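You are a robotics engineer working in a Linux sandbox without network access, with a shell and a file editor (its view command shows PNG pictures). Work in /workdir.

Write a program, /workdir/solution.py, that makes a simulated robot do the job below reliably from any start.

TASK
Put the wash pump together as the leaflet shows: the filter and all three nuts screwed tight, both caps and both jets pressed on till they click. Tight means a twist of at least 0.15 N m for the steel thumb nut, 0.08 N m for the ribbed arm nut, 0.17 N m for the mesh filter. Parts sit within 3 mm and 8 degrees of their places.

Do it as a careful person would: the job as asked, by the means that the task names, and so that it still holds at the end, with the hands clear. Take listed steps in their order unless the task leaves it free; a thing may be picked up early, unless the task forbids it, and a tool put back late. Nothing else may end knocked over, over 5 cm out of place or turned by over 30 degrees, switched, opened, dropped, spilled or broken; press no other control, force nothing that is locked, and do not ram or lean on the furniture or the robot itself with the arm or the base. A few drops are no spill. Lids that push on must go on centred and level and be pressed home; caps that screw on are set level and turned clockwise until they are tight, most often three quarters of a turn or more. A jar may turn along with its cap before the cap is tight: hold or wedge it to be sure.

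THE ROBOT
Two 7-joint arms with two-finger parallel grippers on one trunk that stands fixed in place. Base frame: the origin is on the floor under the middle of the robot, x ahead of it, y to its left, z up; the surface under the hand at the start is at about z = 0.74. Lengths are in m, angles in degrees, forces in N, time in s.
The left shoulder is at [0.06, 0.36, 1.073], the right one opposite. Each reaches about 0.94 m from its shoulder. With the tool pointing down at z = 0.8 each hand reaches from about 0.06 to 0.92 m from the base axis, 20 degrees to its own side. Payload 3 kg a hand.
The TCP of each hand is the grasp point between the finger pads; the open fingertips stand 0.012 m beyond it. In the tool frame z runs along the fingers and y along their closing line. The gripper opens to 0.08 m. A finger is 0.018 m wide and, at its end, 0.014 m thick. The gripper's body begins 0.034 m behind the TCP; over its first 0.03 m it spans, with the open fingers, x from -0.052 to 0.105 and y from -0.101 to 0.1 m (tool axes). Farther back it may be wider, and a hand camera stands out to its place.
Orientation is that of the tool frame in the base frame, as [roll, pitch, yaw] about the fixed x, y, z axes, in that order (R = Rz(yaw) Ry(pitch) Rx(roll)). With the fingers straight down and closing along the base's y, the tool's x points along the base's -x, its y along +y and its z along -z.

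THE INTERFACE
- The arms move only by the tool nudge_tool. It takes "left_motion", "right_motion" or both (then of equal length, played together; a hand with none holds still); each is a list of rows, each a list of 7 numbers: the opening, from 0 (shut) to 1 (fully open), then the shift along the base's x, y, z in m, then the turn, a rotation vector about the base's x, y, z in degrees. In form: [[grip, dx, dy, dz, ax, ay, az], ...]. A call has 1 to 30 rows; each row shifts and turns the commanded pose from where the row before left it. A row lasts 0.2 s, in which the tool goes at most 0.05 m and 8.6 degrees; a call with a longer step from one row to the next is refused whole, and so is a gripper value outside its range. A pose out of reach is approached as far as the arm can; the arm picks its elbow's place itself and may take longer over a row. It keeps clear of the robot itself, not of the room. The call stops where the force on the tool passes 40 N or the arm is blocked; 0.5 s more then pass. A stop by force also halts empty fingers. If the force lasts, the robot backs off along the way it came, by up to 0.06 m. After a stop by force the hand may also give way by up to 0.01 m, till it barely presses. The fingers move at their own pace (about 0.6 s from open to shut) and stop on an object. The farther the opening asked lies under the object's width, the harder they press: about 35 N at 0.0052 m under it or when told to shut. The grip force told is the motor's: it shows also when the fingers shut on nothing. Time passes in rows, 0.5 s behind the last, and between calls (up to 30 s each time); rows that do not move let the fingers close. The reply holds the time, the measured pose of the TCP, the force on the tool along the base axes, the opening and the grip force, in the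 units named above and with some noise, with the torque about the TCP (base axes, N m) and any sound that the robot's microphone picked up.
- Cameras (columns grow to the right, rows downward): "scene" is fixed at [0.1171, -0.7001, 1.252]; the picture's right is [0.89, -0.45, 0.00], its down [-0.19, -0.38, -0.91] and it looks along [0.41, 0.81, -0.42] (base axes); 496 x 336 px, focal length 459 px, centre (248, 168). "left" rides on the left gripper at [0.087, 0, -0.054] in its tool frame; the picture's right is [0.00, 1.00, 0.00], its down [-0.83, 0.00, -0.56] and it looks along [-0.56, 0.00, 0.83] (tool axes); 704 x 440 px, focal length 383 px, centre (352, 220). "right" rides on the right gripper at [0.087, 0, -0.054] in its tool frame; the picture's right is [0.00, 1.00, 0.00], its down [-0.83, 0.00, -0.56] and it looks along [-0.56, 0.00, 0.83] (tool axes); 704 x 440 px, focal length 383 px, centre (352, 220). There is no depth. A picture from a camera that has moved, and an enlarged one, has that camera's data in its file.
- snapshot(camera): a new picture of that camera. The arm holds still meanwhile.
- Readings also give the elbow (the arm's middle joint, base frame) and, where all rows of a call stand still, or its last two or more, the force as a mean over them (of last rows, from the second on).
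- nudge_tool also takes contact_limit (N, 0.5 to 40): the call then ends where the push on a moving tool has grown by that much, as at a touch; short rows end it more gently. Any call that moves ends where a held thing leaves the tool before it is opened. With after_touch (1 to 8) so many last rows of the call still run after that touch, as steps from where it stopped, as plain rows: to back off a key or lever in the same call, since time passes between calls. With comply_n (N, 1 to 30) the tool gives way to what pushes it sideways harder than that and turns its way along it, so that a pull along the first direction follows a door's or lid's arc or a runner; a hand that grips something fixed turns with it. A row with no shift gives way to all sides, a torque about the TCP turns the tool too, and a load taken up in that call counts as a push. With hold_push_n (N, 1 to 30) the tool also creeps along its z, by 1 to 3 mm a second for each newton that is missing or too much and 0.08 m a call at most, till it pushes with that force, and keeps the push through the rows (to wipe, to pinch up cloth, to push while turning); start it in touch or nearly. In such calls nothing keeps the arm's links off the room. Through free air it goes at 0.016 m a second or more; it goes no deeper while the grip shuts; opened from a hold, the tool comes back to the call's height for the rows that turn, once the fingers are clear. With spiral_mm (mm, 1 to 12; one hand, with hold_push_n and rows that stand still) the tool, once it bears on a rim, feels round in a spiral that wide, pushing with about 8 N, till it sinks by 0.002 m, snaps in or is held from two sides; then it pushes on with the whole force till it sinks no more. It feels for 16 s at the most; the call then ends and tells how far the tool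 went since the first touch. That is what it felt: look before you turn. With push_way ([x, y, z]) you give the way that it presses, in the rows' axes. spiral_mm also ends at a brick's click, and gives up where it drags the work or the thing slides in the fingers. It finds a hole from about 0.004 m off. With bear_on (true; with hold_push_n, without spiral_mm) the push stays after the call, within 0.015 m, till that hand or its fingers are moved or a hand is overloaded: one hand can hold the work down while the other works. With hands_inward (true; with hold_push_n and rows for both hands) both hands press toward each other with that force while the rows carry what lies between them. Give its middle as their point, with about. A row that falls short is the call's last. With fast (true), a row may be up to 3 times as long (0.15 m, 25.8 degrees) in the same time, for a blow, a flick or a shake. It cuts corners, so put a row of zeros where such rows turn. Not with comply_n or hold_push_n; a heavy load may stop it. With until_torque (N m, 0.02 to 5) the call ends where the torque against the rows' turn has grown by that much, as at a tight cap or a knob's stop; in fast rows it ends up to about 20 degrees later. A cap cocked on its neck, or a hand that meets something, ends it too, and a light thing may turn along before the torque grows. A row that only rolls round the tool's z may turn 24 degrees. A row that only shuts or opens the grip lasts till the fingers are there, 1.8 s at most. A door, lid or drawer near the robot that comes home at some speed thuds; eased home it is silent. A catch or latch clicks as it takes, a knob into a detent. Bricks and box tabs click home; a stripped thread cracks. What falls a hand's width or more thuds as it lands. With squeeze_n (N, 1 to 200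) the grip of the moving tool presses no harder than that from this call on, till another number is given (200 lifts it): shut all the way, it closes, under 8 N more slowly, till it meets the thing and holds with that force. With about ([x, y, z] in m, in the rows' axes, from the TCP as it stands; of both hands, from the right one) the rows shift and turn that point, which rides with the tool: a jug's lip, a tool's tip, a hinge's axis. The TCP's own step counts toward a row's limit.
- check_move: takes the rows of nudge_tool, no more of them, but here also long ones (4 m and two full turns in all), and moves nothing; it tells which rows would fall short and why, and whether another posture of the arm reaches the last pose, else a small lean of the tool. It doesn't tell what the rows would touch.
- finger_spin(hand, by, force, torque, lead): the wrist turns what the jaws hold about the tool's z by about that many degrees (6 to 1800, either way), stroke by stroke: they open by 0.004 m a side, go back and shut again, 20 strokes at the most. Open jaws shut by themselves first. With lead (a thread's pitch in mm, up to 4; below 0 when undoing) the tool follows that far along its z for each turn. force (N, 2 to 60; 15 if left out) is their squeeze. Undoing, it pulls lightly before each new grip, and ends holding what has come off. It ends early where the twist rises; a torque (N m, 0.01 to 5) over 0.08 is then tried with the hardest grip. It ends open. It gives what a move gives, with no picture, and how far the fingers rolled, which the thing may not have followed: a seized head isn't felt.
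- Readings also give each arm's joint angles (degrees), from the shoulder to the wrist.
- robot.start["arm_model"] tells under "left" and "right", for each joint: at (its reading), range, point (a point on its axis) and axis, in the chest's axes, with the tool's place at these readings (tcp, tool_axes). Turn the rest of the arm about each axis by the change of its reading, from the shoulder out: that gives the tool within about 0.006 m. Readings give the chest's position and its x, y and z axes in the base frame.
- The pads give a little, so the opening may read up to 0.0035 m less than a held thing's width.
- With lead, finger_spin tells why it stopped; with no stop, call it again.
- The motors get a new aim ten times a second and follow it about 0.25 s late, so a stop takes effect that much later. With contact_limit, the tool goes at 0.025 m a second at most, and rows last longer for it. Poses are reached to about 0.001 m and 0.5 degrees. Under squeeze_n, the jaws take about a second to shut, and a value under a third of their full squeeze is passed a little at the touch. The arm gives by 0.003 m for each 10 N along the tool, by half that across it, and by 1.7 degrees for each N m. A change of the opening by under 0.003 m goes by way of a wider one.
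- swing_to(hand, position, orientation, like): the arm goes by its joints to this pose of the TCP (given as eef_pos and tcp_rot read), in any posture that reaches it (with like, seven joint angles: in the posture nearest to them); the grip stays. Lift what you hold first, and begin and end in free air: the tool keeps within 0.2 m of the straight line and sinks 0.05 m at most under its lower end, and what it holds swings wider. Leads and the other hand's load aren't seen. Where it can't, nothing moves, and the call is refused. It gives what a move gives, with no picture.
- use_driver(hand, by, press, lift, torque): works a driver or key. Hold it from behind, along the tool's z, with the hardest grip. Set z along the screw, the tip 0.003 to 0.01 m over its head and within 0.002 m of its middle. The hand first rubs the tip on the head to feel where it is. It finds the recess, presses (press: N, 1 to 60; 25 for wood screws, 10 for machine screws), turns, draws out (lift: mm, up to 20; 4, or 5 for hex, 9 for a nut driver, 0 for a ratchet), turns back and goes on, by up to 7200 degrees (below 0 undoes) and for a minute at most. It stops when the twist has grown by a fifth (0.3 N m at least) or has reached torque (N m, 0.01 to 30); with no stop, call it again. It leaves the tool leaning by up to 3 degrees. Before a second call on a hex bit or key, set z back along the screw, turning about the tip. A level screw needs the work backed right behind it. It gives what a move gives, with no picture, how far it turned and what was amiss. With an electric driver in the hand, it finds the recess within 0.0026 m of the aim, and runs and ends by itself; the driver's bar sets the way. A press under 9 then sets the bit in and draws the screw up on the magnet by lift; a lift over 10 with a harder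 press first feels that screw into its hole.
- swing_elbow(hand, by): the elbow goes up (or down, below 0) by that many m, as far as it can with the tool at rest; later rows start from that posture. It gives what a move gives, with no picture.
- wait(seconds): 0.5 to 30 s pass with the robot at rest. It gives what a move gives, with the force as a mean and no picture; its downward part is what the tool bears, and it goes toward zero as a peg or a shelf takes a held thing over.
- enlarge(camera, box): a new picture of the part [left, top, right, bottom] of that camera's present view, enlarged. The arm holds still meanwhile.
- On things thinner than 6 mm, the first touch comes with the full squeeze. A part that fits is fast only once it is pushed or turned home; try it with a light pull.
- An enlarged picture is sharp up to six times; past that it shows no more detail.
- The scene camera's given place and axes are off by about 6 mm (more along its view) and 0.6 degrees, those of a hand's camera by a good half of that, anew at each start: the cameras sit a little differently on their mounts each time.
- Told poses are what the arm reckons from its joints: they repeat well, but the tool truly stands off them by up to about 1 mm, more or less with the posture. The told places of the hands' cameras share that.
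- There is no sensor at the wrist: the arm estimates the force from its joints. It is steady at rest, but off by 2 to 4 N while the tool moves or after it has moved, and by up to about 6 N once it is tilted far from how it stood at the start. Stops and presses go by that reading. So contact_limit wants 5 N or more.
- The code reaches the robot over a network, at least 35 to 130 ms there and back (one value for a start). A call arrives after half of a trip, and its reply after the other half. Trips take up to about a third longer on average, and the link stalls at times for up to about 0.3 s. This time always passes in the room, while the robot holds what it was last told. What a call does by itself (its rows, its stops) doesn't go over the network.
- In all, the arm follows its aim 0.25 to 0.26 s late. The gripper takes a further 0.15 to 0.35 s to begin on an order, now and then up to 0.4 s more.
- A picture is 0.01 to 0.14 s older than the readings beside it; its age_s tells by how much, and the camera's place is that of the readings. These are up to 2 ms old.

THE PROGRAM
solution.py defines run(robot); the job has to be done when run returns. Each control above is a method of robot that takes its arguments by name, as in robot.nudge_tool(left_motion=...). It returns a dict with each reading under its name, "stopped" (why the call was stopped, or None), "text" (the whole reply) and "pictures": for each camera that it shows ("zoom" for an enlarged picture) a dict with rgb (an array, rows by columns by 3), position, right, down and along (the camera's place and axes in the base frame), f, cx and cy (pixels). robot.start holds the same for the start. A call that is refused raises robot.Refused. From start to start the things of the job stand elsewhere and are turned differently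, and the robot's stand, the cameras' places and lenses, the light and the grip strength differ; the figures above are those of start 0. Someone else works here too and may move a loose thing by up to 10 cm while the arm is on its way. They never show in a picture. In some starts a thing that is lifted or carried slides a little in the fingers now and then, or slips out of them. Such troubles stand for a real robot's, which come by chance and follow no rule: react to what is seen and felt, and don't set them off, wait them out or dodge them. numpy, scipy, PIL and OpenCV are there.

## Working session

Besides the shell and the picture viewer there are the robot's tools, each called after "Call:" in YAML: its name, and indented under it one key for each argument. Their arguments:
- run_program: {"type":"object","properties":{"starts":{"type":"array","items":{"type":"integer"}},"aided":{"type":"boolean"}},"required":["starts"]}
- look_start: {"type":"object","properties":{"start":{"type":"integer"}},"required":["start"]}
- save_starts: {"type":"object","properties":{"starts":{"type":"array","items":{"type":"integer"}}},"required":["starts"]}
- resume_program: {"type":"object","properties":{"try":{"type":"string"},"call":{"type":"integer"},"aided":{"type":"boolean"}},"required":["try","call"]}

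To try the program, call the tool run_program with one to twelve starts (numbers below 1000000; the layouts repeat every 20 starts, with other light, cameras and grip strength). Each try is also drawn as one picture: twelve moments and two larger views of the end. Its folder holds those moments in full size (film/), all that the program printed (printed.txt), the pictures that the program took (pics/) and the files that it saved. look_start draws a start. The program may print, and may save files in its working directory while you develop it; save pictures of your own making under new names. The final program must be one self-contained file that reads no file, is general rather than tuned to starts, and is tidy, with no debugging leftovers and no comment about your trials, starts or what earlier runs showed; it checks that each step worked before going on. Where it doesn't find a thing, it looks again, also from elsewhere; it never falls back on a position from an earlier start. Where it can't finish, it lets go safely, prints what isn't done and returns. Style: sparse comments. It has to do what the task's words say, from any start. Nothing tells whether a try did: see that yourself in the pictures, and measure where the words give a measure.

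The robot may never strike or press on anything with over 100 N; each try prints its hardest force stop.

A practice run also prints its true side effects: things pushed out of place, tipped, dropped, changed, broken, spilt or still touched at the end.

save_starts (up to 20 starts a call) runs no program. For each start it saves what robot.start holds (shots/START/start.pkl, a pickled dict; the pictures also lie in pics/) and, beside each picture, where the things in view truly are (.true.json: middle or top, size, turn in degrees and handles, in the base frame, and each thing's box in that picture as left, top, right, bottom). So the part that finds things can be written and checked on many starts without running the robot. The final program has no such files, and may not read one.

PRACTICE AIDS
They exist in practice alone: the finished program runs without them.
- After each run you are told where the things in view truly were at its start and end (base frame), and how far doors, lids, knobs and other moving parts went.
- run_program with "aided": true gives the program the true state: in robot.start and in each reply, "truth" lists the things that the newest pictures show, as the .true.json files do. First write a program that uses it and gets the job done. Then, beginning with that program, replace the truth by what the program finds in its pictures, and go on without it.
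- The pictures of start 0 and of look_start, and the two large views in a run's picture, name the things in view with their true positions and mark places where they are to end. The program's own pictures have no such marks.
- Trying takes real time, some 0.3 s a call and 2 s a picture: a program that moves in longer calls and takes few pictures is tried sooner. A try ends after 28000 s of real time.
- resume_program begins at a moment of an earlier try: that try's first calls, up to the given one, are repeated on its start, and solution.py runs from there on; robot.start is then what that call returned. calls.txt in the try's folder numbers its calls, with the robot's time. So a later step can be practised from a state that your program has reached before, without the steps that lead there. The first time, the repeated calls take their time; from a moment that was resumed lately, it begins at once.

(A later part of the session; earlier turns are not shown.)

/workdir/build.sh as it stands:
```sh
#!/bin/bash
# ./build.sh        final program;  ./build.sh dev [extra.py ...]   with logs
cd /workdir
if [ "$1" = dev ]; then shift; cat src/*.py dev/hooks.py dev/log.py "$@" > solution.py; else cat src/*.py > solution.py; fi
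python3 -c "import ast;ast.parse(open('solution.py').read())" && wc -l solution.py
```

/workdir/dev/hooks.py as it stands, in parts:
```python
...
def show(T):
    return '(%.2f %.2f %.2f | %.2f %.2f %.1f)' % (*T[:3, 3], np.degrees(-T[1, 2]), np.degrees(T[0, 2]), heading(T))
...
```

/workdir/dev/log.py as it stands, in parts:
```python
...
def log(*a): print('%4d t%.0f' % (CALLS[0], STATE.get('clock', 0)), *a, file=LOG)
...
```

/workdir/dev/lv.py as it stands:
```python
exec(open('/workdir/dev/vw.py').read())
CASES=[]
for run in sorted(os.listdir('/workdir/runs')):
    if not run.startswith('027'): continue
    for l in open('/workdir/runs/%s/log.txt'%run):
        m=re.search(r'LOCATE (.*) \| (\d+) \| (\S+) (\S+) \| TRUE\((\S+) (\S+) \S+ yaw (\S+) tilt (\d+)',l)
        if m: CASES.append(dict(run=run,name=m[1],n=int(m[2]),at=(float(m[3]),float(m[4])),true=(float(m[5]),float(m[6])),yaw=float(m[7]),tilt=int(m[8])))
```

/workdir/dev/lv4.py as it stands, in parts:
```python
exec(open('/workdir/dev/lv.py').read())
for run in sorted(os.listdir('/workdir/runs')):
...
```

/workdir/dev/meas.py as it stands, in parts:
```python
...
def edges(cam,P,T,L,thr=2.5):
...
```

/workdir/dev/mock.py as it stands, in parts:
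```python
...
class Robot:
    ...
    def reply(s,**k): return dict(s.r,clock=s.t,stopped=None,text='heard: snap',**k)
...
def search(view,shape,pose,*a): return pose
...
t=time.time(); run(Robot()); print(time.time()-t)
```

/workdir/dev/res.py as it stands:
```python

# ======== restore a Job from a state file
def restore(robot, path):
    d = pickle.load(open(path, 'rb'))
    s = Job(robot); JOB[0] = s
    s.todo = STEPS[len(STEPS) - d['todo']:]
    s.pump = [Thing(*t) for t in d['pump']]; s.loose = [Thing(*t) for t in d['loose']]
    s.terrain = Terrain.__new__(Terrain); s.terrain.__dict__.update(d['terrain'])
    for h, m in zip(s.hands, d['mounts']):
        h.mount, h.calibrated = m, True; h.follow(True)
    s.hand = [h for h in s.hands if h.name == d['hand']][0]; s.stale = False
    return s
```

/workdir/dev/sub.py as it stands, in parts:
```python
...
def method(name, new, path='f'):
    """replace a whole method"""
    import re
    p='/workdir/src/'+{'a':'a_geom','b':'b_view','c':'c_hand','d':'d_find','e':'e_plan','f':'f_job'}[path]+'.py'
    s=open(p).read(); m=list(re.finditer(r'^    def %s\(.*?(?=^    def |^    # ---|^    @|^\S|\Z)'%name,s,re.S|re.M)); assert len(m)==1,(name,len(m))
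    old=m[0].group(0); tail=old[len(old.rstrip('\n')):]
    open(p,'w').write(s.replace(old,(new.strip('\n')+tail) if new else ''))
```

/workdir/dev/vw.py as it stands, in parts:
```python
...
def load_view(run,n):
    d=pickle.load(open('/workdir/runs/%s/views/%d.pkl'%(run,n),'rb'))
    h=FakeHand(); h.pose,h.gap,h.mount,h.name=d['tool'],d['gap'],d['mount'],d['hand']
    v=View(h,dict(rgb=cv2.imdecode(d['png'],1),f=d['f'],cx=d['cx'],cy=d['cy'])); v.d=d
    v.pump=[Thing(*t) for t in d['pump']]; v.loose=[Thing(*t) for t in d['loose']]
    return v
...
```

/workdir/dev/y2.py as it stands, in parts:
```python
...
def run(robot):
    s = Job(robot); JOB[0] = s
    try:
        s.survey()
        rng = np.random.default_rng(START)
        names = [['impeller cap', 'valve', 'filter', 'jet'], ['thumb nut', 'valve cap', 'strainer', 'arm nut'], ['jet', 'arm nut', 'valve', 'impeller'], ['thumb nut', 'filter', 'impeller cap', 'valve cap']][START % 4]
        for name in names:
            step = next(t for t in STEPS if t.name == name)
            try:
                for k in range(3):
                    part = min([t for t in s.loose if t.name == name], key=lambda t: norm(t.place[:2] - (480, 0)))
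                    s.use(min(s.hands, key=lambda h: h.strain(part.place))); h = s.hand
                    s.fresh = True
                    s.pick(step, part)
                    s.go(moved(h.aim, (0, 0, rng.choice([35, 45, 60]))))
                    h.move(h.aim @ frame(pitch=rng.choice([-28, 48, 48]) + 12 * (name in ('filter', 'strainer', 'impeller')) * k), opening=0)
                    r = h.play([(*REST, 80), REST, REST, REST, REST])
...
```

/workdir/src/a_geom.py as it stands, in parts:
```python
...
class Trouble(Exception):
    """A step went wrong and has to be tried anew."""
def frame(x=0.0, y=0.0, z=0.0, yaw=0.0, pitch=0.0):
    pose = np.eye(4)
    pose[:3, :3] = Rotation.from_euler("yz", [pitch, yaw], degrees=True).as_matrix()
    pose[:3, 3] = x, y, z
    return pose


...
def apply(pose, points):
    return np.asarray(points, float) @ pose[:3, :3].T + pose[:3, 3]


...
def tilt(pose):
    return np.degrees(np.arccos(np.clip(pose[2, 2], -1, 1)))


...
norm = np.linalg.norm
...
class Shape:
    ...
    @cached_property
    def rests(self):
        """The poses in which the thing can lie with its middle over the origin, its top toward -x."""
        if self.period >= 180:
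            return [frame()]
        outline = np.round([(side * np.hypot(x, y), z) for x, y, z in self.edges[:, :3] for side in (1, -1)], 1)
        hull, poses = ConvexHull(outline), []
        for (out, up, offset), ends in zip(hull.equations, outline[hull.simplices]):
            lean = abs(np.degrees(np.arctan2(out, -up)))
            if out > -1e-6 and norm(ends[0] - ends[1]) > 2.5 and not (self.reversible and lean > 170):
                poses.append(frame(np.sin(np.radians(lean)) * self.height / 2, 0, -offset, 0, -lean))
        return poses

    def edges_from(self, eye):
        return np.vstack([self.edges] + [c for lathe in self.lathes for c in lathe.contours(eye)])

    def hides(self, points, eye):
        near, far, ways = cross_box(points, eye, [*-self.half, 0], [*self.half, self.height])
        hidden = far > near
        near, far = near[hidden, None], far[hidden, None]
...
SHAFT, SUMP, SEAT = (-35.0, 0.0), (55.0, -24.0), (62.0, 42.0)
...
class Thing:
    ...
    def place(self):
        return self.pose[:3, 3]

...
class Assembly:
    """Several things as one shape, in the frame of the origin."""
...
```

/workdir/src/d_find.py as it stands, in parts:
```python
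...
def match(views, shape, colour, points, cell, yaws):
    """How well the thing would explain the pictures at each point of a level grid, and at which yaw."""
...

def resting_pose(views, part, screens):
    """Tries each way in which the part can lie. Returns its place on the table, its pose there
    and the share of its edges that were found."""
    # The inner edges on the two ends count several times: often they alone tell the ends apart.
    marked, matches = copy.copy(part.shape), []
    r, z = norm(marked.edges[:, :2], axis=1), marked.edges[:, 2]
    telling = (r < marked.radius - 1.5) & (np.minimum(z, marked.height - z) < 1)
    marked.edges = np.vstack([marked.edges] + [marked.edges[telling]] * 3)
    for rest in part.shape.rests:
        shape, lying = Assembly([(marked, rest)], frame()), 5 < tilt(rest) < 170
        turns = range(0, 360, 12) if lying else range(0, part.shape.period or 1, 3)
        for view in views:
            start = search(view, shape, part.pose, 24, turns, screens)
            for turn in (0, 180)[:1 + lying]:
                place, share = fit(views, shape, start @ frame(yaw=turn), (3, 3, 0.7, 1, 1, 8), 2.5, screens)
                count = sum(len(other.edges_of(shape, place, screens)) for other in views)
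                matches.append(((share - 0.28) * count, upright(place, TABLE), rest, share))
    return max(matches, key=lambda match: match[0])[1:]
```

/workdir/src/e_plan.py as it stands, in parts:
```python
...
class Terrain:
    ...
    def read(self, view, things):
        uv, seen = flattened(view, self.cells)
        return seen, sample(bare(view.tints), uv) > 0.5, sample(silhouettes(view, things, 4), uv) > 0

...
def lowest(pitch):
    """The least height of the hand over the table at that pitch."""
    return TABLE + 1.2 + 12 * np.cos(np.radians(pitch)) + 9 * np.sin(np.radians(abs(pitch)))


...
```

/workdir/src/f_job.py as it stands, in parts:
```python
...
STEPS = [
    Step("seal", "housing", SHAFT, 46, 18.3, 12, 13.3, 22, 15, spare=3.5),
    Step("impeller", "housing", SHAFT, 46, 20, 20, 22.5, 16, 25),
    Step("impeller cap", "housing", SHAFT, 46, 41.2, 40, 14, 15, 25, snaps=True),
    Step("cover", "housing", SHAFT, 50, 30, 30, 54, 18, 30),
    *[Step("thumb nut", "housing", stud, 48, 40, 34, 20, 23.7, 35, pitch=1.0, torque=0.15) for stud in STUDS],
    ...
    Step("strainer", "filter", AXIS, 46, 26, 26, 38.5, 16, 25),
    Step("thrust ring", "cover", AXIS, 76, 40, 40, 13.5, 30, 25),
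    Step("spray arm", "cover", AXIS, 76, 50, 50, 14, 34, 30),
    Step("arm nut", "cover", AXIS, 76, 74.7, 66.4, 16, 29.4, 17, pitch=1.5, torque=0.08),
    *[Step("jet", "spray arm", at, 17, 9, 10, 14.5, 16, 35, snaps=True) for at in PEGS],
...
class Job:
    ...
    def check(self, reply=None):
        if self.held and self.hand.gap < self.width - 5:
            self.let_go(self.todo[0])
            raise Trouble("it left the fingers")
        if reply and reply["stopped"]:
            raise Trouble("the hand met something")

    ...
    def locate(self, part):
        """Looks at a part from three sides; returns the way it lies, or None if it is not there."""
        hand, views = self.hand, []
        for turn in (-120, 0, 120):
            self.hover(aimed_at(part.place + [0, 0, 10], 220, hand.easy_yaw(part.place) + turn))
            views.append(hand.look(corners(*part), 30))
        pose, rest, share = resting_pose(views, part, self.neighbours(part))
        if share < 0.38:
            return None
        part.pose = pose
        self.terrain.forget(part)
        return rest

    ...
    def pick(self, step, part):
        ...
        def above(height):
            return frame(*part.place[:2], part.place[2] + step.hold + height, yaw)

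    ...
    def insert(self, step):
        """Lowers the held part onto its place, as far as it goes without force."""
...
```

Call:
resume_program:
  try: "029_start115"
  call: 277
  aided: true

```text
start 115: the program ran to its end; ended at 941 s after 375 calls; force stops 0; side effects: none; picture: runs/032_start115/film.png
truly, at the start (base frame, m): pump housing middle [0.551, -0.075, 0.764], turned -77.0 degrees; shaft seal middle [0.648, 0.228, 0.744], turned -23.0 degrees; pump impeller middle [0.349, 0.045, 0.75], turned 21.0 degrees; pump cover middle [0.433, 0.206, 0.778], turned -171.0 degrees; thrust ring middle [0.323, 0.121, 0.745], turned -3.0 degrees; spare spray arm middle [0.425, -0.05, 0.749], turned -90.0 degrees; drain valve middle [0.523, 0.138, 0.757], turned -36.0 degrees; coarse strainer middle [0.717, -0.281, 0.759], turned 26.0 degrees; impeller cap middle [0.51, 0.076, 0.745], turned 163.0 degrees; steel thumb nut middle [0.363, -0.249, 0.749], turned -133.0 degrees; steel thumb nut middle [0.36, -0.046, 0.749], turned 116.0 degrees; ribbed arm nut middle [0.479, -0.241, 0.748], turned -80.0 degrees; spray jet middle [0.524, -0.318, 0.746], turned -106.0 degrees; spray jet middle [0.352, -0.147, 0.746], turned 127.0 degrees; valve cap middle [0.691, -0.101, 0.752], turned -69.0 degrees; mesh filter middle [0.596, -0.273, 0.763], turned 176.0 degrees
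truly, at the end (base frame, m): pump housing middle [0.553, -0.074, 0.764], turned -78.0 degrees; pump cover middle [0.536, -0.042, 0.808], turned 102.0 degrees; thrust ring middle [0.323, 0.121, 0.745], turned -3.0 degrees; spare spray arm middle [0.425, -0.05, 0.749], turned -90.0 degrees; drain valve middle [0.523, 0.138, 0.757], turned -36.0 degrees; coarse strainer middle [0.717, -0.281, 0.759], turned 26.0 degrees; steel thumb nut middle [0.583, -0.032, 0.783], turned 169.0 degrees; steel thumb nut middle [0.36, -0.046, 0.749], turned 116.0 degrees; ribbed arm nut middle [0.479, -0.241, 0.748], turned -80.0 degrees; spray jet middle [0.524, -0.318, 0.746], turned -106.0 degrees; spray jet middle [0.352, -0.147, 0.746], turned 127.0 degrees; valve cap middle [0.691, -0.101, 0.752], turned -69.0 degrees; mesh filter middle [0.596, -0.273, 0.763], turned 176.0 degrees; wash pump leaflet middle [0.88, 0.017, 0.873], turned -99.0 degrees; red cartridge middle [0.47, 0.31, 0.763], turned -90.0 degrees; soap pump middle [0.67, -0.545, 0.808], turned -90.0 degrees
right 30 35 0.0 ['0.10:---', '0.13:---', '0.16:---', '0.19:---', '0.22:---'] TRUE(582 -33 774 yaw 173 tilt 0)
right 0 35 22.6 ['0.10:554', '0.13:-5-', '0.16:4--', '0.19:---', '0.22:---'] TRUE(583 -32 774 yaw 171 tilt 0)
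right 0 200 22.4 ['0.10:44-', '0.13:55-', '0.16:-5-', '0.19:---', '0.22:---'] TRUE(582 -32 774 yaw 169 tilt 0)
left 30 35 0.1 ['0.10:---', '0.13:---', '0.16:---', '0.19:---', '0.22:---'] TRUE(582 -32 774 yaw 169 tilt 0)
left 0 35 23.2 ['0.10:222', '0.13:234', '0.16:252', '0.19:-32', '0.22:234'] TRUE(583 -32 774 yaw 168 tilt 0)
left 0 200 22.6 ['0.10:222', '0.13:222', '0.16:223', '0.19:335', '0.22:333'] TRUE(583 -32 774 yaw 169 tilt 0)
```

Call:
resume_program:
  try: "029_start114"
  call: 528
  aided: true

```text
start 114: the program ran to its end; ended at 1065 s after 143 calls; force stops 0; side effects: none; picture: runs/033_start114/film.png
truly, at the start (base frame, m): pump housing middle [0.553, -0.033, 0.764], turned 153.0 degrees; shaft seal middle [0.364, 0.04, 0.744], turned 124.0 degrees; pump impeller middle [0.42, 0.252, 0.75], turned -97.0 degrees; pump cover middle [0.605, 0.211, 0.778], turned -49.0 degrees; thrust ring middle [0.491, 0.163, 0.745], turned 82.0 degrees; spare spray arm middle [0.288, 0.171, 0.749], turned -91.0 degrees; drain valve middle [0.734, -0.224, 0.757], turned -51.0 degrees; coarse strainer middle [0.594, -0.258, 0.759], turned 86.0 degrees; impeller cap middle [0.339, 0.101, 0.745], turned 81.0 degrees; steel thumb nut middle [0.629, -0.195, 0.749], turned -82.0 degrees; steel thumb nut middle [0.566, -0.187, 0.749], turned -32.0 degrees; ribbed arm nut middle [0.369, 0.177, 0.748], turned -15.0 degrees; spray jet middle [0.46, -0.199, 0.746], turned 71.0 degrees; spray jet middle [0.29, -0.061, 0.746], turned 161.0 degrees; valve cap middle [0.393, -0.16, 0.752], turned 65.0 degrees; mesh filter middle [0.307, -0.222, 0.763], turned 84.0 degrees
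truly, at the end (base frame, m): pump housing middle [0.553, -0.026, 0.764], turned 144.0 degrees; pump cover middle [0.587, -0.039, 0.808], turned -36.0 degrees; thrust ring middle [0.587, -0.039, 0.815], turned 120.0 degrees; spare spray arm middle [0.587, -0.039, 0.828], turned -32.0 degrees; coarse strainer middle [0.529, 0.033, 0.795], turned -141.0 degrees; steel thumb nut middle [0.616, 0.0, 0.783], turned -90.0 degrees; steel thumb nut middle [0.559, -0.077, 0.783], turned -66.0 degrees; ribbed arm nut middle [0.587, -0.039, 0.844], turned -113.0 degrees; spray jet middle [0.46, -0.199, 0.746], turned 71.0 degrees; spray jet middle [0.29, -0.061, 0.746], turned 161.0 degrees; valve cap middle [0.484, -0.015, 0.782], turned 92.0 degrees; mesh filter middle [0.529, 0.034, 0.773], turned 21.0 degrees; wash pump leaflet middle [0.803, 0.046, 0.873], turned -87.0 degrees; soap pump middle [0.62, -0.495, 0.808], turned -90.0 degrees; pump collar middle [0.545, -0.55, 0.748], turned -90.0 degrees; wooden pump holder middle [0.62, -0.495, 0.763], turned -90.0 degrees
TRUE(588 -40 836 yaw -107 tilt 0) TRUE(558 -21 740 yaw 150 tilt 0)
17 14.7 ['0.16:3 ', '0.20:4 ', '0.25:- '] TRUE(588 -40 836 yaw -108 tilt 0) TRUE(558 -21 740 yaw 149 tilt 0)
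20 19.2 ['0.16:3 ', '0.20:2 ', '0.25:4 ', '0.30:- '] TRUE(587 -40 836 yaw -110 tilt 0) TRUE(558 -21 740 yaw 148 tilt 0)
24 22.4 ['0.16:3 ', '0.20:4 ', '0.25:3 ', '0.30:4 ', '0.35:- '] TRUE(587 -39 836 yaw -112 tilt 0) TRUE(559 -19 740 yaw 145 tilt 0)
28 20.0 ['0.16:2 ', '0.20:3 ', '0.25:3 ', '0.30:- '] TRUE(587 -39 836 yaw -113 tilt 0) TRUE(559 -19 740 yaw 145 tilt 0)
32 29.4 ['0.16:3 ', '0.20:3 ', '0.25:4 ', '0.30:4 ', '0.35:3 ', '0.40:3 ', '0.50:- '] TRUE(587 -39 836 yaw -113 tilt 0) TRUE(559 -18 740 yaw 144 tilt 0)
200 38.0 ['0.16:2 ', '0.20:3 ', '0.25:3 ', '0.30:3 ', '0.35:4 ', '0.40:- '] TRUE(587 -39 836 yaw -113 tilt 0) TRUE(559 -18 740 yaw 144 tilt 0)
```

```bash
cd /workdir
python3 - <<'E'
import re,glob
for f in sorted(glob.glob('/workdir/runs/029_*/log.txt'))+sorted(glob.glob('/workdir/runs/026_*/log.txt')):
    L=open(f).read().split('\n'); out=[]
    for i,l in enumerate(L):
        m=re.search(r' screw ([a-z ]+)',l)
        if not m: continue
        over=float(L[i-1].split('over')[1]); tr=re.search(r'TRUE\(\S+ \S+ (\S+)',L[i-2]); 
        fast=0; slow=[]; ang=0
        for k in L[i+1:]:
            if 'tight' in k: break
            if 'squeeze_n' in k and ' nudge 1 ' not in k: fast+=1
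            if 'until_torque' in k:
                slow.append('s'+re.search(r'stopped in row (\d+)',k)[1] if 'stopped' in k else 'F'); ang=int(re.search(r'nudge (\d+)',k)[1])
        out.append('%s over %.1f z%s fast %d rows %d %s'%(m[1].strip(),over,tr and tr[1],fast,ang,''.join(slow)))
    print(f.split('/')[-2]); print('   '+'\n   '.join(o for o in out if 'thumb' not in o))
E
```

```text
029_start107
   filter over 0.9 z751 fast 0 rows 5 s5s2
   arm nut over 8.0 z845 fast 22 rows 7 s5s5s2
029_start109
   filter over 1.1 z751 fast 0 rows 5 s5s3
   arm nut over 8.6 z845 fast 10 rows 15 s2s3
029_start110
   filter over 0.9 z751 fast 0 rows 5 s4s2
   arm nut over 8.4 z845 fast 10 rows 15 s2s4s2
029_start111
   filter over 1.3 z751 fast 0 rows 5 s5s2
   arm nut over 9.0 z845 fast 11 rows 15 s2s2
029_start112
   filter over 1.3 z751 fast 0 rows 5 s5s2
   arm nut over 9.2 z845 fast 11 rows 15 s2s3
029_start113
   filter over 1.2 z751 fast 0 rows 5 s5s2
   arm nut over 8.3 z845 fast 23 rows 7 s3s3
029_start114
   filter over 1.6 z751 fast 0 rows 5 s5s3
   arm nut over 9.0 z845 fast 12 rows 14 s3s3
029_start115
   filter over 1.4 z751 fast 0 rows 5 s5s3
   arm nut over 8.8 z845 fast 11 rows 14 FFFFFs8F
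   arm nut over -0.2 z836 fast 0 rows 15 s2FFs9s3
026_start45
   filter over 1.2 z751 fast 0 rows 5 s5s2
   arm nut over 8.9 z845 fast 24 rows 7 s2s3
026_start46
   filter over 1.2 z751 fast 0 rows 5 s3s3
   arm nut over 8.7 z845 fast 24 rows 7 s3s3
026_start48
   filter over 1.6 z751 fast 0 rows 5 s4s2
   arm nut over 8.7 z845 fast 11 rows 14 s4s3
026_start51
   
```

```bash
cd /workdir && export OPENBLAS_NUM_THREADS=1 && python3 - <<'E'
import sys; sys.path.insert(0,'/workdir/dev'); from sub import *
sub('f','46, 18.3, 12, 13.3, 22, 15','46, 17.4, 12, 14.2, 22, 15')
sub('f','46, 41.2, 40, 14, 15, 25','46, 41.2, 40, 14.2, 15, 25')
sub('f','76, 40, 40, 13.5, 30, 25','76, 40, 40, 14.2, 30, 25')
sub('f','76, 50, 50, 14, 34, 30','76, 50, 50, 14.2, 34, 30')
sub('f','66.4, 16, 29.4, 17, pitch=1.5','66.4, 16, 29.4, 21, pitch=1.75')
sub('f','part.place[2] + step.hold + height, yaw)','TABLE + step.hold + height, yaw)')
sub('e','TABLE + 1.2 + 12','TABLE + 2 + 12')
sub('f','''        if reply and reply["stopped"]:
            raise Trouble("the hand met something")''','''        # Fingers that are slow to open make the robot report a loss.
        if reply and reply["stopped"] and "left the tool" not in reply["stopped"]:
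            raise Trouble("the hand met something")''')
s=open('dev/y2.py').read()
s=s.replace("[['impeller cap', 'valve', 'filter', 'jet'], ['thumb nut', 'valve cap', 'strainer', 'arm nut'], ['jet', 'arm nut', 'valve', 'impeller'], ['thumb nut', 'filter', 'impeller cap', 'valve cap']]",
 "[['jet', 'strainer', 'arm nut', 'impeller'], ['arm nut', 'jet', 'impeller', 'strainer'], ['jet', 'arm nut', 'valve', 'impeller'], ['strainer', 'thumb nut', 'jet', 'filter']]")
s=s.replace("            step = next(t for t in STEPS if t.name == name)\n","            step = copy.copy(next(t for t in STEPS if t.name == name)); step.base = 'housing'; step.site = SHAFT; s.todo = [step] + [t for t in STEPS if t is not next(t for t in STEPS if t.name == name)]\n")
open('dev/y2.py','w').write(s)
E
./build.sh dev && python3 dev/mock.py 22 | tail -3; ./build.sh dev dev/y2.py
```

```text
1713 solution.py
ok   jet l over 0.0 call 447 t425 real 4
The pump is put together.
4.215153455734253
1752 solution.py
```

Call:
run_program:
  starts: [116,117,118,119]
  aided: true

```text
start 116: the program ran to its end; ended at 590 s after 348 calls; force stops 0; side effects: none; picture: runs/034_start116/film.png
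truly, at the start (base frame, m): pump housing middle [0.532, 0.0, 0.764], turned -91.0 degrees; shaft seal middle [0.316, 0.29, 0.744], turned 35.0 degrees; pump impeller middle [0.496, 0.276, 0.75], turned -155.0 degrees; pump cover middle [0.533, 0.168, 0.778], turned 81.0 degrees; thrust ring middle [0.394, 0.244, 0.745], turned 178.0 degrees; spare spray arm middle [0.493, -0.22, 0.749], turned 82.0 degrees; drain valve middle [0.603, -0.135, 0.757], turned -77.0 degrees; coarse strainer middle [0.612, -0.213, 0.759], turned -11.0 degrees; impeller cap middle [0.356, -0.153, 0.745], turned -140.0 degrees; steel thumb nut middle [0.375, 0.096, 0.749], turned 5.0 degrees; steel thumb nut middle [0.425, -0.105, 0.749], turned 161.0 degrees; ribbed arm nut middle [0.28, 0.049, 0.748], turned 173.0 degrees; spray jet middle [0.351, 0.013, 0.746], turned -66.0 degrees; spray jet middle [0.408, -0.053, 0.746], turned -15.0 degrees; valve cap middle [0.399, 0.014, 0.752], turned 19.0 degrees; mesh filter middle [0.294, -0.192, 0.763], turned 25.0 degrees
truly, at the end (base frame, m): pump housing middle [0.532, 0.0, 0.764], turned -91.0 degrees; shaft seal middle [0.316, 0.29, 0.744], turned 35.0 degrees; pump impeller middle [0.465, 0.365, 0.757], turned -162.0 degrees; pump cover middle [0.533, 0.168, 0.778], turned 81.0 degrees; thrust ring middle [0.394, 0.244, 0.745], turned 178.0 degrees; spare spray arm middle [0.493, -0.22, 0.749], turned 82.0 degrees; drain valve middle [0.603, -0.135, 0.757], turned -77.0 degrees; coarse strainer middle [0.525, -0.262, 0.759], turned -13.0 degrees; impeller cap middle [0.356, -0.153, 0.745], turned -140.0 degrees; steel thumb nut middle [0.375, 0.096, 0.749], turned 5.0 degrees; steel thumb nut middle [0.425, -0.105, 0.749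], turned 161.0 degrees; ribbed arm nut middle [0.283, 0.097, 0.748], turned 168.0 degrees; spray jet middle [0.351, 0.013, 0.746], turned -66.0 degrees; spray jet middle [0.311, 0.148, 0.746], turned -87.0 degrees; valve cap middle [0.399, 0.014, 0.752], turned 19.0 degrees; mesh filter middle [0.294, -0.192, 0.763], turned 25.0 degrees
dropped jet TRUE(428 -43 737 yaw -57 tilt 90) t85
  up TRUE(351 13 740 yaw -66 tilt 0) t124
  up TRUE(311 148 740 yaw -87 tilt 0) t209
dropped strainer TRUE(525 -262 740 yaw -13 tilt 0) t267
  up TRUE(525 -262 740 yaw -13 tilt 0) t308
dropped arm nut TRUE(283 97 740 yaw 168 tilt 0) t364
  up TRUE(283 97 740 yaw 168 tilt 0) t407
dropped impeller TRUE(465 365 738 yaw -162 tilt 19) t460
   impeller the impeller is not where it seemed to be
   impeller the impeller is not where it seemed to be
   impeller the impeller is not where it seemed to be

start 117: the program ran to its end; ended at 523 s after 332 calls; force stops 0; side effects: none; picture: runs/034_start117/film.png
truly, at the start (base frame, m): pump housing middle [0.487, 0.028, 0.764], turned -88.0 degrees; shaft seal middle [0.507, 0.296, 0.744], turned -175.0 degrees; pump impeller middle [0.355, 0.19, 0.75], turned 165.0 degrees; pump cover middle [0.601, 0.245, 0.778], turned -64.0 degrees; thrust ring middle [0.602, 0.113, 0.745], turned 151.0 degrees; spare spray arm middle [0.371, 0.011, 0.749], turned -91.0 degrees; drain valve middle [0.686, 0.14, 0.757], turned 179.0 degrees; coarse strainer middle [0.623, -0.105, 0.759], turned 96.0 degrees; impeller cap middle [0.285, 0.103, 0.745], turned 103.0 degrees; steel thumb nut middle [0.263, -0.209, 0.749], turned -32.0 degrees; steel thumb nut middle [0.584, -0.204, 0.749], turned 106.0 degrees; ribbed arm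 nut middle [0.747, -0.126, 0.748], turned 28.0 degrees; spray jet middle [0.322, -0.142, 0.746], turned -54.0 degrees; spray jet middle [0.48, -0.223, 0.746], turned -57.0 degrees; valve cap middle [0.613, -0.001, 0.752], turned 57.0 degrees; mesh filter middle [0.502, -0.136, 0.763], turned 113.0 degrees
truly, at the end (base frame, m): pump housing middle [0.487, 0.028, 0.764], turned -88.0 degrees; shaft seal middle [0.507, 0.296, 0.744], turned -175.0 degrees; pump impeller middle [0.325, 0.283, 0.75], turned 167.0 degrees; pump cover middle [0.601, 0.245, 0.778], turned -64.0 degrees; thrust ring middle [0.602, 0.113, 0.745], turned 151.0 degrees; spare spray arm middle [0.371, 0.011, 0.749], turned -91.0 degrees; drain valve middle [0.686, 0.14, 0.757], turned 179.0 degrees; coarse strainer middle [0.595, -0.177, 0.768], turned 105.0 degrees; impeller cap middle [0.285, 0.103, 0.745], turned 103.0 degrees; steel thumb nut middle [0.263, -0.209, 0.749], turned -32.0 degrees; steel thumb nut middle [0.584, -0.204, 0.749], turned 106.0 degrees; ribbed arm nut middle [0.751, -0.144, 0.748], turned 36.0 degrees; spray jet middle [0.313, -0.158, 0.746], turned -48.0 degrees; spray jet middle [0.477, -0.209, 0.746], turned -54.0 degrees; valve cap middle [0.613, -0.001, 0.752], turned 57.0 degrees; mesh filter middle [0.502, -0.136, 0.763], turned 113.0 degrees
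dropped arm nut TRUE(751 -144 740 yaw 36 tilt 0) t118
  up TRUE(751 -144 740 yaw 36 tilt 0) t157
dropped jet TRUE(477 -209 740 yaw -54 tilt 0) t207
  up TRUE(313 -158 740 yaw -48 tilt 0) t245
  up TRUE(477 -209 740 yaw -54 tilt 0) t263
dropped impeller TRUE(325 283 740 yaw 167 tilt 0) t317
  up TRUE(325 283 740 yaw 167 tilt 0) t357
dropped strainer TRUE(595 -177 730 yaw 105 tilt 42) t395
   strainer the strainer is not where it seemed to be
   strainer the strainer is not where it seemed to be
   strainer the strainer is not where it seemed to be

start 118: the program ran to its end; ended at 561 s after 324 calls; force stops 0; side effects: none; picture: runs/034_start118/film.png
truly, at the start (base frame, m): pump housing middle [0.577, -0.016, 0.764], turned -87.0 degrees; shaft seal middle [0.369, -0.093, 0.744], turned 61.0 degrees; pump impeller middle [0.386, 0.154, 0.75], turned -66.0 degrees; pump cover middle [0.617, 0.239, 0.778], turned 123.0 degrees; thrust ring middle [0.382, 0.041, 0.745], turned -36.0 degrees; spare spray arm middle [0.447, -0.006, 0.749], turned -84.0 degrees; drain valve middle [0.71, -0.164, 0.757], turned 169.0 degrees; coarse strainer middle [0.656, -0.164, 0.759], turned -103.0 degrees; impeller cap middle [0.61, 0.119, 0.745], turned -41.0 degrees; steel thumb nut middle [0.306, -0.021, 0.749], turned 96.0 degrees; steel thumb nut middle [0.44, -0.241, 0.749], turned -14.0 degrees; ribbed arm nut middle [0.491, -0.186, 0.748], turned -137.0 degrees; spray jet middle [0.36, -0.047, 0.746], turned 130.0 degrees; spray jet middle [0.344, -0.24, 0.746], turned -27.0 degrees; valve cap middle [0.677, -0.257, 0.752], turned 43.0 degrees; mesh filter middle [0.702, -0.082, 0.763], turned 94.0 degrees
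truly, at the end (base frame, m): pump housing middle [0.577, -0.016, 0.764], turned -87.0 degrees; shaft seal middle [0.369, -0.093, 0.744], turned 61.0 degrees; pump impeller middle [0.374, 0.272, 0.75], turned -29.0 degrees; pump cover middle [0.617, 0.239, 0.778], turned 123.0 degrees; thrust ring middle [0.382, 0.041, 0.745], turned -36.0 degrees; spare spray arm middle [0.447, -0.006, 0.749], turned -84.0 degrees; drain valve middle [0.346, -0.156, 0.757], turned -128.0 degrees; coarse strainer middle [0.653, -0.165, 0.759], turned -102.0 degrees; impeller cap middle [0.61, 0.119, 0.745], turned -41.0 degrees; steel thumb nut middle [0.306, -0.021, 0.749], turned 96.0 degrees; steel thumb nut middle [0.44, -0.241, 0.749], turned -14.0 degrees; ribbed arm nut middle [0.427, -0.177, 0.748], turned -68.0 degrees; spray jet middle [0.348, 0.025, 0.746], turned 131.0 degrees; spray jet middle [0.344, -0.24, 0.746], turned -27.0 degrees; valve cap middle [0.677, -0.257, 0.752], turned 43.0 degrees; mesh filter middle [0.702, -0.082, 0.763], turned 94.0 degrees
jet the jet is not where it was
  up TRUE(344 -240 740 yaw -27 tilt 0) t126
  up TRUE(348 25 740 yaw 131 tilt 0) t148
dropped arm nut TRUE(475 -225 735 yaw 157 tilt 90) t169
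  up TRUE(427 -177 740 yaw -68 tilt 0) t278
dropped valve TRUE(695 -178 734 yaw 126 tilt 98) t295
   valve the hand met something
  up TRUE(346 -156 740 yaw -128 tilt 0) t463
dropped impeller TRUE(374 272 740 yaw -29 tilt 0) t520
  up TRUE(374 272 740 yaw -29 tilt 0) t561

start 119: the program ran to its end; ended at 657 s after 372 calls; force stops 0; side effects: none; picture: runs/034_start119/film.png
truly, at the start (base frame, m): pump housing middle [0.499, -0.006, 0.764], turned -83.0 degrees; shaft seal middle [0.333, 0.276, 0.744], turned -36.0 degrees; pump impeller middle [0.29, 0.032, 0.75], turned 90.0 degrees; pump cover middle [0.361, 0.187, 0.778], turned -63.0 degrees; thrust ring middle [0.492, 0.179, 0.745], turned -180.0 degrees; spare spray arm middle [0.375, 0.0, 0.749], turned -90.0 degrees; drain valve middle [0.631, 0.146, 0.757], turned -96.0 degrees; coarse strainer middle [0.666, -0.204, 0.759], turned -84.0 degrees; impeller cap middle [0.308, -0.029, 0.745], turned -85.0 degrees; steel thumb nut middle [0.663, -0.131, 0.749], turned 1.0 degrees; steel thumb nut middle [0.419, -0.237, 0.749], turned -5.0 degrees; ribbed arm nut middle [0.338, -0.155, 0.748], turned 31.0 degrees; spray jet middle [0.357, -0.213, 0.746], turned -43.0 degrees; spray jet middle [0.388, -0.166, 0.746], turned 144.0 degrees; valve cap middle [0.644, -0.01, 0.752], turned -130.0 degrees; mesh filter middle [0.298, -0.083, 0.763], turned 8.0 degrees
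truly, at the end (base frame, m): pump housing middle [0.499, -0.006, 0.764], turned -83.0 degrees; shaft seal middle [0.333, 0.276, 0.744], turned -36.0 degrees; pump impeller middle [0.29, 0.032, 0.75], turned 90.0 degrees; pump cover middle [0.361, 0.187, 0.778], turned -63.0 degrees; thrust ring middle [0.492, 0.179, 0.745], turned -180.0 degrees; spare spray arm middle [0.375, 0.0, 0.749], turned -90.0 degrees; drain valve middle [0.631, 0.146, 0.757], turned -96.0 degrees; coarse strainer middle [0.613, -0.167, 0.759], turned -84.0 degrees; impeller cap middle [0.308, -0.013, 0.745], turned -70.0 degrees; steel thumb nut middle [0.284, 0.132, 0.749], turned -140.0 degrees; steel thumb nut middle [0.419, -0.237, 0.749], turned -5.0 degrees; ribbed arm nut middle [0.344, -0.159, 0.748], turned 32.0 degrees; spray jet middle [0.357, -0.2, 0.746], turned -24.0 degrees; spray jet middle [0.523, -0.193, 0.746], turned 5.0 degrees; valve cap middle [0.644, -0.01, 0.752], turned -130.0 degrees; mesh filter middle [0.313, -0.074, 0.763], turned 94.0 degrees
strainer the strainer is not where it was
  up TRUE(613 -167 740 yaw -84 tilt 0) t117
dropped thumb nut TRUE(667 -121 740 yaw -49 tilt 180) t137
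  up TRUE(419 -237 740 yaw -5 tilt 0) t177
  up TRUE(284 132 740 yaw -140 tilt 0) t305
dropped jet TRUE(357 -200 740 yaw -24 tilt 0) t365
  up TRUE(357 -200 740 yaw -24 tilt 0) t406
  up TRUE(523 -193 740 yaw 5 tilt 0) t491
dropped filter TRUE(305 -55 740 yaw -13 tilt 180) t543
  up TRUE(313 -74 740 yaw 94 tilt 0) t657
```

```bash
cd /workdir && grep -n -B7 'met something' runs/034_start118/log.txt | cut -c1-230 | head -9; cat > /tmp/v.py <<'E'
exec(open('/workdir/dev/vw.py').read())
ims=[]
for run in ('034_start116','034_start117'):
    L=open('/workdir/runs/%s/log.txt'%run).read()
    n=int(re.findall(r'resting v(\d+)',L)[-3]); print(run,re.findall(r'resting v\d+ share \S+',L)[-3:])
    ims.append(np.hstack([cv2.resize(load_view(run,k).rgb,(440,275)) for k in (n-2,n-1,n)]))
cv2.imwrite('/tmp/o.png',np.vstack(ims)[...,::-1])
E
python3 /tmp/v.py
```

```text
344- 196 t336 bench valve
345- 196 t336   bench (344.00 -156.00 740.00 | -0.00 0.00 105.7)
346- 196 t336 shift valve valve    
347- 197 t343     r nudge 18  (702.20 -169.90 895.30 | -0.27 0.30 42.1) gap 25.9/0 [2.0, 1.9, 0.0] [-0.35, 0.32, 0.02]  
348- 198 t344     r nudge 3  (702.70 -169.60 808.40 | -0.28 0.16 42.2) gap 25.9/0 [1.1, 1.3, -1.3] [-0.37, 0.16, 0.06]  
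349- 199 t345     r nudge 2  (702.70 -169.80 805.10 | -0.21 0.08 42.2) gap 25.9/0 [2.1, 1.7, -0.9] [-0.25, 0.22, 0.07]  
350- 200 t347     r nudge 1 {'contact_limit': 12} (703.30 -169.40 773.60 | -0.07 0.07 42.2) gap 25.9/0 [1.1, 1.3, -1.3] [-0.29, 0.19, -0.07] stopped in row 1 (right hand): the force on the tool changed by as much as was asked; the
351: 200 t347   ! shift Trouble('the hand met something')
352: 200 t347   ! stand_up Trouble('the hand met something')
034_start116 ['resting v113 share 0.27', 'resting v122 share 0.26', 'resting v131 share 0.24']
034_start117 ['resting v112 share 0.34', 'resting v121 share 0.19', 'resting v130 share 0.27']
```

View /tmp/o.png

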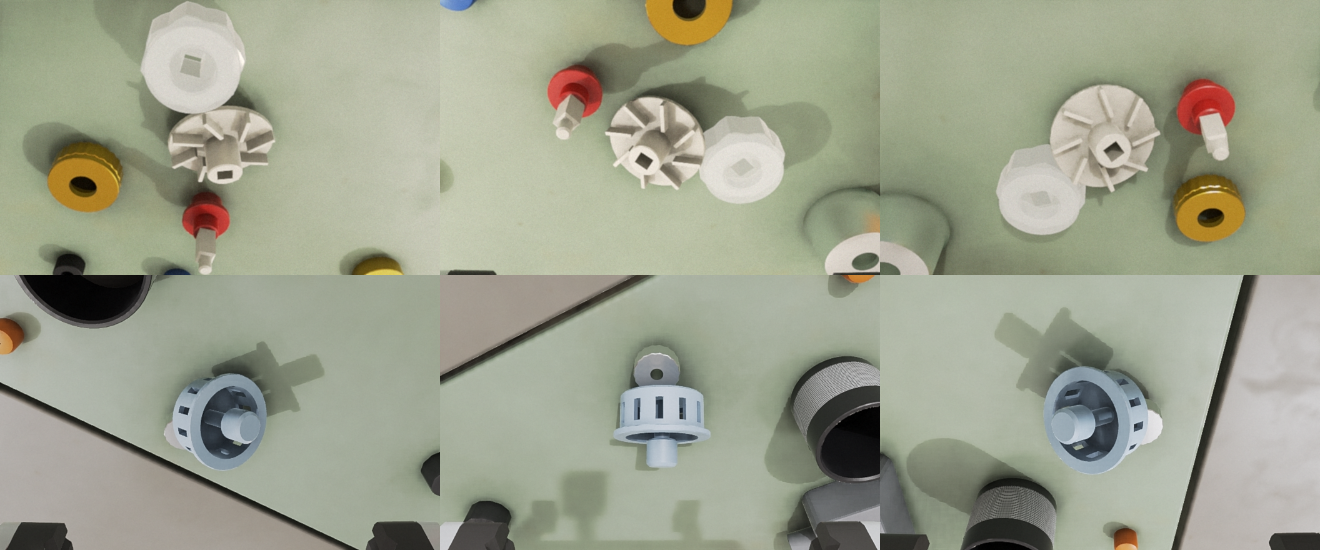

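```bash
cd /workdir && export OPENBLAS_NUM_THREADS=1 && cat dev/lv4.py; python3 - <<'E'
import sys; sys.path.insert(0,'/workdir/dev'); from sub import *
method('rests','''
    def rests(self):
        """The poses in which the thing can lie by itself."""
        if self.period >= 180:
            return [frame()]
        outline = np.round([(side * np.hypot(x, y), z) for x, y, z in self.edges[:, :3] for side in (1, -1)], 1)
        hull, poses = ConvexHull(outline), []
        for (out, up, _), ends in zip(hull.equations, outline[hull.simplices]):
            lean = abs(np.degrees(np.arctan2(out, -up)))
            if out > -1e-6 and norm(ends[0] - ends[1]) > 2.5 and not (self.reversible and lean > 170):
                poses.append(self.leaning(lean))
        return poses

    def leaning(self, lean):
        """The pose in which the thing touches the table with its middle over the origin and its top toward -x."""
        low = apply(frame(pitch=-lean), self.edges[:, :3])[:, 2].min()
        return frame(np.sin(np.radians(lean)) * self.height / 2, 0, -low, 0, -lean)
''','a')
sub('d','''def resting_pose(views, part, screens):
    """Tries each way in which the part can lie. Returns its place on the table, its pose there
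    and the share of its edges that were found."""''','''def resting_pose(views, part, screens):
    """Tries each way in which the part can lie, or else lean on something. Returns its place on the table,
    its pose there and the share of its edges that were found."""''')
sub('d','''    for rest in part.shape.rests:
        shape, lying = Assembly([(marked, rest)], frame()), 5 < tilt(rest) < 170
''','''    propped = [part.shape.leaning(lean) for lean in (15, 30, 45, 60, 120, 140, 160) if part.shape.period < 180]
    for k, rest in enumerate(part.shape.rests + propped):
        if k == len(part.shape.rests) and max(match[3] for match in matches) > 0.5:
            break
        shape, lying = Assembly([(marked, rest)], frame()), 5 < tilt(rest) < 170
''')
sub('d','(3, 3, 0.7, 1, 1, 8), 2.5','(3, 3, 0.7, 2, 2, 8), 2.5')
E
cat > /tmp/v2.py <<'E'
exec(open('/workdir/dev/vw.py').read())
import time
for run,name in (('034_start116','impeller'),('034_start117','strainer')):
    L=open('/workdir/runs/%s/log.txt'%run).read()
    for n in map(int,re.findall(r'resting v(\d+)',L)[-3:]):
        views=[load_view(run,k) for k in (n-2,n-1,n)]; v=views[-1]
        part=[t for t in v.loose if t.name==name][0]
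        tr=[(np.round(np.array(t['centre'])*1000),t['tilt']) for t in v.d['truth'] if name in t['name'] and 'cap' not in t['name']]
        t0=time.time(); p,r,s=resting_pose(views,part,[t for t in v.pump+v.loose if t is not part and norm(t.place-part.place)<160])
        print(name,n,show(part.pose),show(p),round(tilt(r)),'%.2f'%s,tr,'%.0fs'%(time.time()-t0))
E
python3 /tmp/v2.py
```

```text
exec(open('/workdir/dev/lv.py').read())
for run in sorted(os.listdir('/workdir/runs')):
    if not run.startswith('028'): continue
    L=open('/workdir/runs/%s/log.txt'%run).read()
    for m in re.finditer(r'locate ([a-z ]+)\n(?:.*\n)*?.*resting v(\d+).*\n.*rest \S+ \((\S+) (\S+) .* (\S+)\) TRUE\((\S+) (\S+) \S+ yaw (\S+) tilt (\d+)',L):
        CASES.append(dict(run=run,name=m[1],n=int(m[2]),true=(float(m[6]),float(m[7])),yaw=float(m[5]),tilt=int(m[9])))
src=open('/workdir/src/d_find.py').read(); src=src[src.index('def resting_pose'):].replace('return max(matches, key=lambda match: match[0])[1:]','return matches'); exec(src)
rng=np.random.default_rng(0)
for i,c in enumerate(CASES):
    off=rng.uniform(-12,12,2)
    if i%2!=int(sys.argv[1]): continue
    views=[load_view(c['run'],c['n']-k) for k in (2,1,0)]
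    part=Thing(c['name'],frame(*(np.array(c['true'])+off),TABLE,c['yaw']+40))
    M=sorted(resting_pose(views,part,views[0].pump),key=lambda m:-m[0]); best=[]
    for s,place,rest,share in M:
        key=(round(tilt(rest)),round(heading(place)) if 5<tilt(rest)<170 else 0)
        if not any(abs(b[0][0]-key[0])<10 and abs(wrap(b[0][1]-key[1]))<30 for b in best): best.append((key,s,share,norm(place[:2,3]-c['true'])))
    ok=abs(best[0][0][0]-c['tilt'])<10 or SHAPES[c['name']].reversible and c['tilt']==180 and best[0][0][0]==0
    ratio=best[1][1]/best[0][1] if len(best)>1 else 0
    if not ok or ratio>.55 or best[0][2]<.5 or c['name']=='filter': print('%2d'%i,c['run'][-2:],c['n'],'ok ' if ok else 'BAD',c['name'][:12].ljust(12),c['tilt'],int(c['yaw']),' | '.join('%s %.0f %.2f d%.1f'%b for b in best[:2]),flush=True)
impeller 113 (467.50 368.12 740.00 | -0.00 0.00 0.0) (465.23 366.14 740.00 | -0.00 0.00 19.4) 15 0.65 [(array([465., 365., 757.]), 19)] 13s
impeller 122 (508.75 397.34 740.00 | -0.00 0.00 0.0) (523.33 418.20 740.00 | -0.00 0.00 52.5) 120 0.37 [(array([465., 365., 757.]), 19)] 12s
impeller 131 (597.50 420.64 740.00 | -0.00 0.00 0.0) (591.21 421.30 740.00 | 0.00 0.00 -94.2) 160 0.21 [(array([465., 365., 757.]), 19)] 12s
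strainer 112 (592.50 -180.89 740.00 | -0.00 0.00 0.0) (595.42 -175.76 740.00 | 0.00 0.00 -116.9) 45 0.59 [(array([ 595., -177.,  768.]), 42)] 11s
strainer 121 (507.50 431.71 740.00 | -0.00 0.00 0.0) (519.59 437.24 740.00 | -0.00 0.00 75.2) 141 0.18 [(array([ 595., -177.,  768.]), 42)] 11s
strainer 130 (590.00 456.43 740.00 | -0.00 0.00 0.0) (585.81 458.79 740.00 | 0.00 0.00 -0.3) 180 0.28 [(array([ 595., -177.,  768.]), 42)] 10s
```

```bash
cd /workdir && export OPENBLAS_NUM_THREADS=1 && (python3 dev/lv4.py 0 > /tmp/l0 2>&1 & python3 dev/lv4.py 1 > /tmp/l1 2>&1; wait); sort -n /tmp/l0 /tmp/l1 | cut -c1-120 | grep -v 'ok  filter' | head -30; grep -h -o 'resting v[0-9]* share .*' runs/0{28,29,34}*/log.txt | awk '{print $4}' | sort | head -24 | tr '\n' ' '
```

```text
13 62 134 ok  jet          90 -177 (90, 174) 73 0.52 d14.9 | (90, -2) 56 0.65 d16.1
16 65 42 ok  impeller cap 90 97 (90, 7) 154 0.67 d0.4 | (90, -173) 111 0.51 d0.5
28 68 42 ok  impeller cap 90 -159 (90, -68) 170 0.63 d1.2 | (90, 112) 105 0.54 d1.6
43 71 42 ok  impeller cap 0 -61 (0, 0) 148 0.83 d0.5 | (180, 0) 88 0.41 d32.3
77 89 99 ok  valve cap    90 135 (90, 135) 363 0.67 d1.1 | (90, -45) 208 0.45 d1.0
96 99 114 ok  impeller cap 90 141 (90, 142) 195 0.77 d0.3 | (90, -38) 107 0.51 d0.3
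98 99 136 ok  valve cap    90 -107 (90, -107) 342 0.64 d0.3 | (90, 73) 244 0.48 d0.1
0.19 0.24 0.26 0.27 0.27 0.34 0.51 0.54 0.55 0.55 0.57 0.57 0.58 0.59 0.59 0.59 0.59 0.59 0.60 0.60 0.60 0.60 0.61 0.61 
```

```bash
cd /workdir && export OPENBLAS_NUM_THREADS=1 && python3 - <<'E'
import sys; sys.path.insert(0,'/workdir/dev'); from sub import *
sub('f','if share < 0.38:','if share < 0.44:')
E
./build.sh dev && python3 dev/mock.py 22 | tail -3
```

```text
1721 solution.py
ok   jet l over 0.0 call 447 t425 real 3
The pump is put together.
2.823521375656128
```

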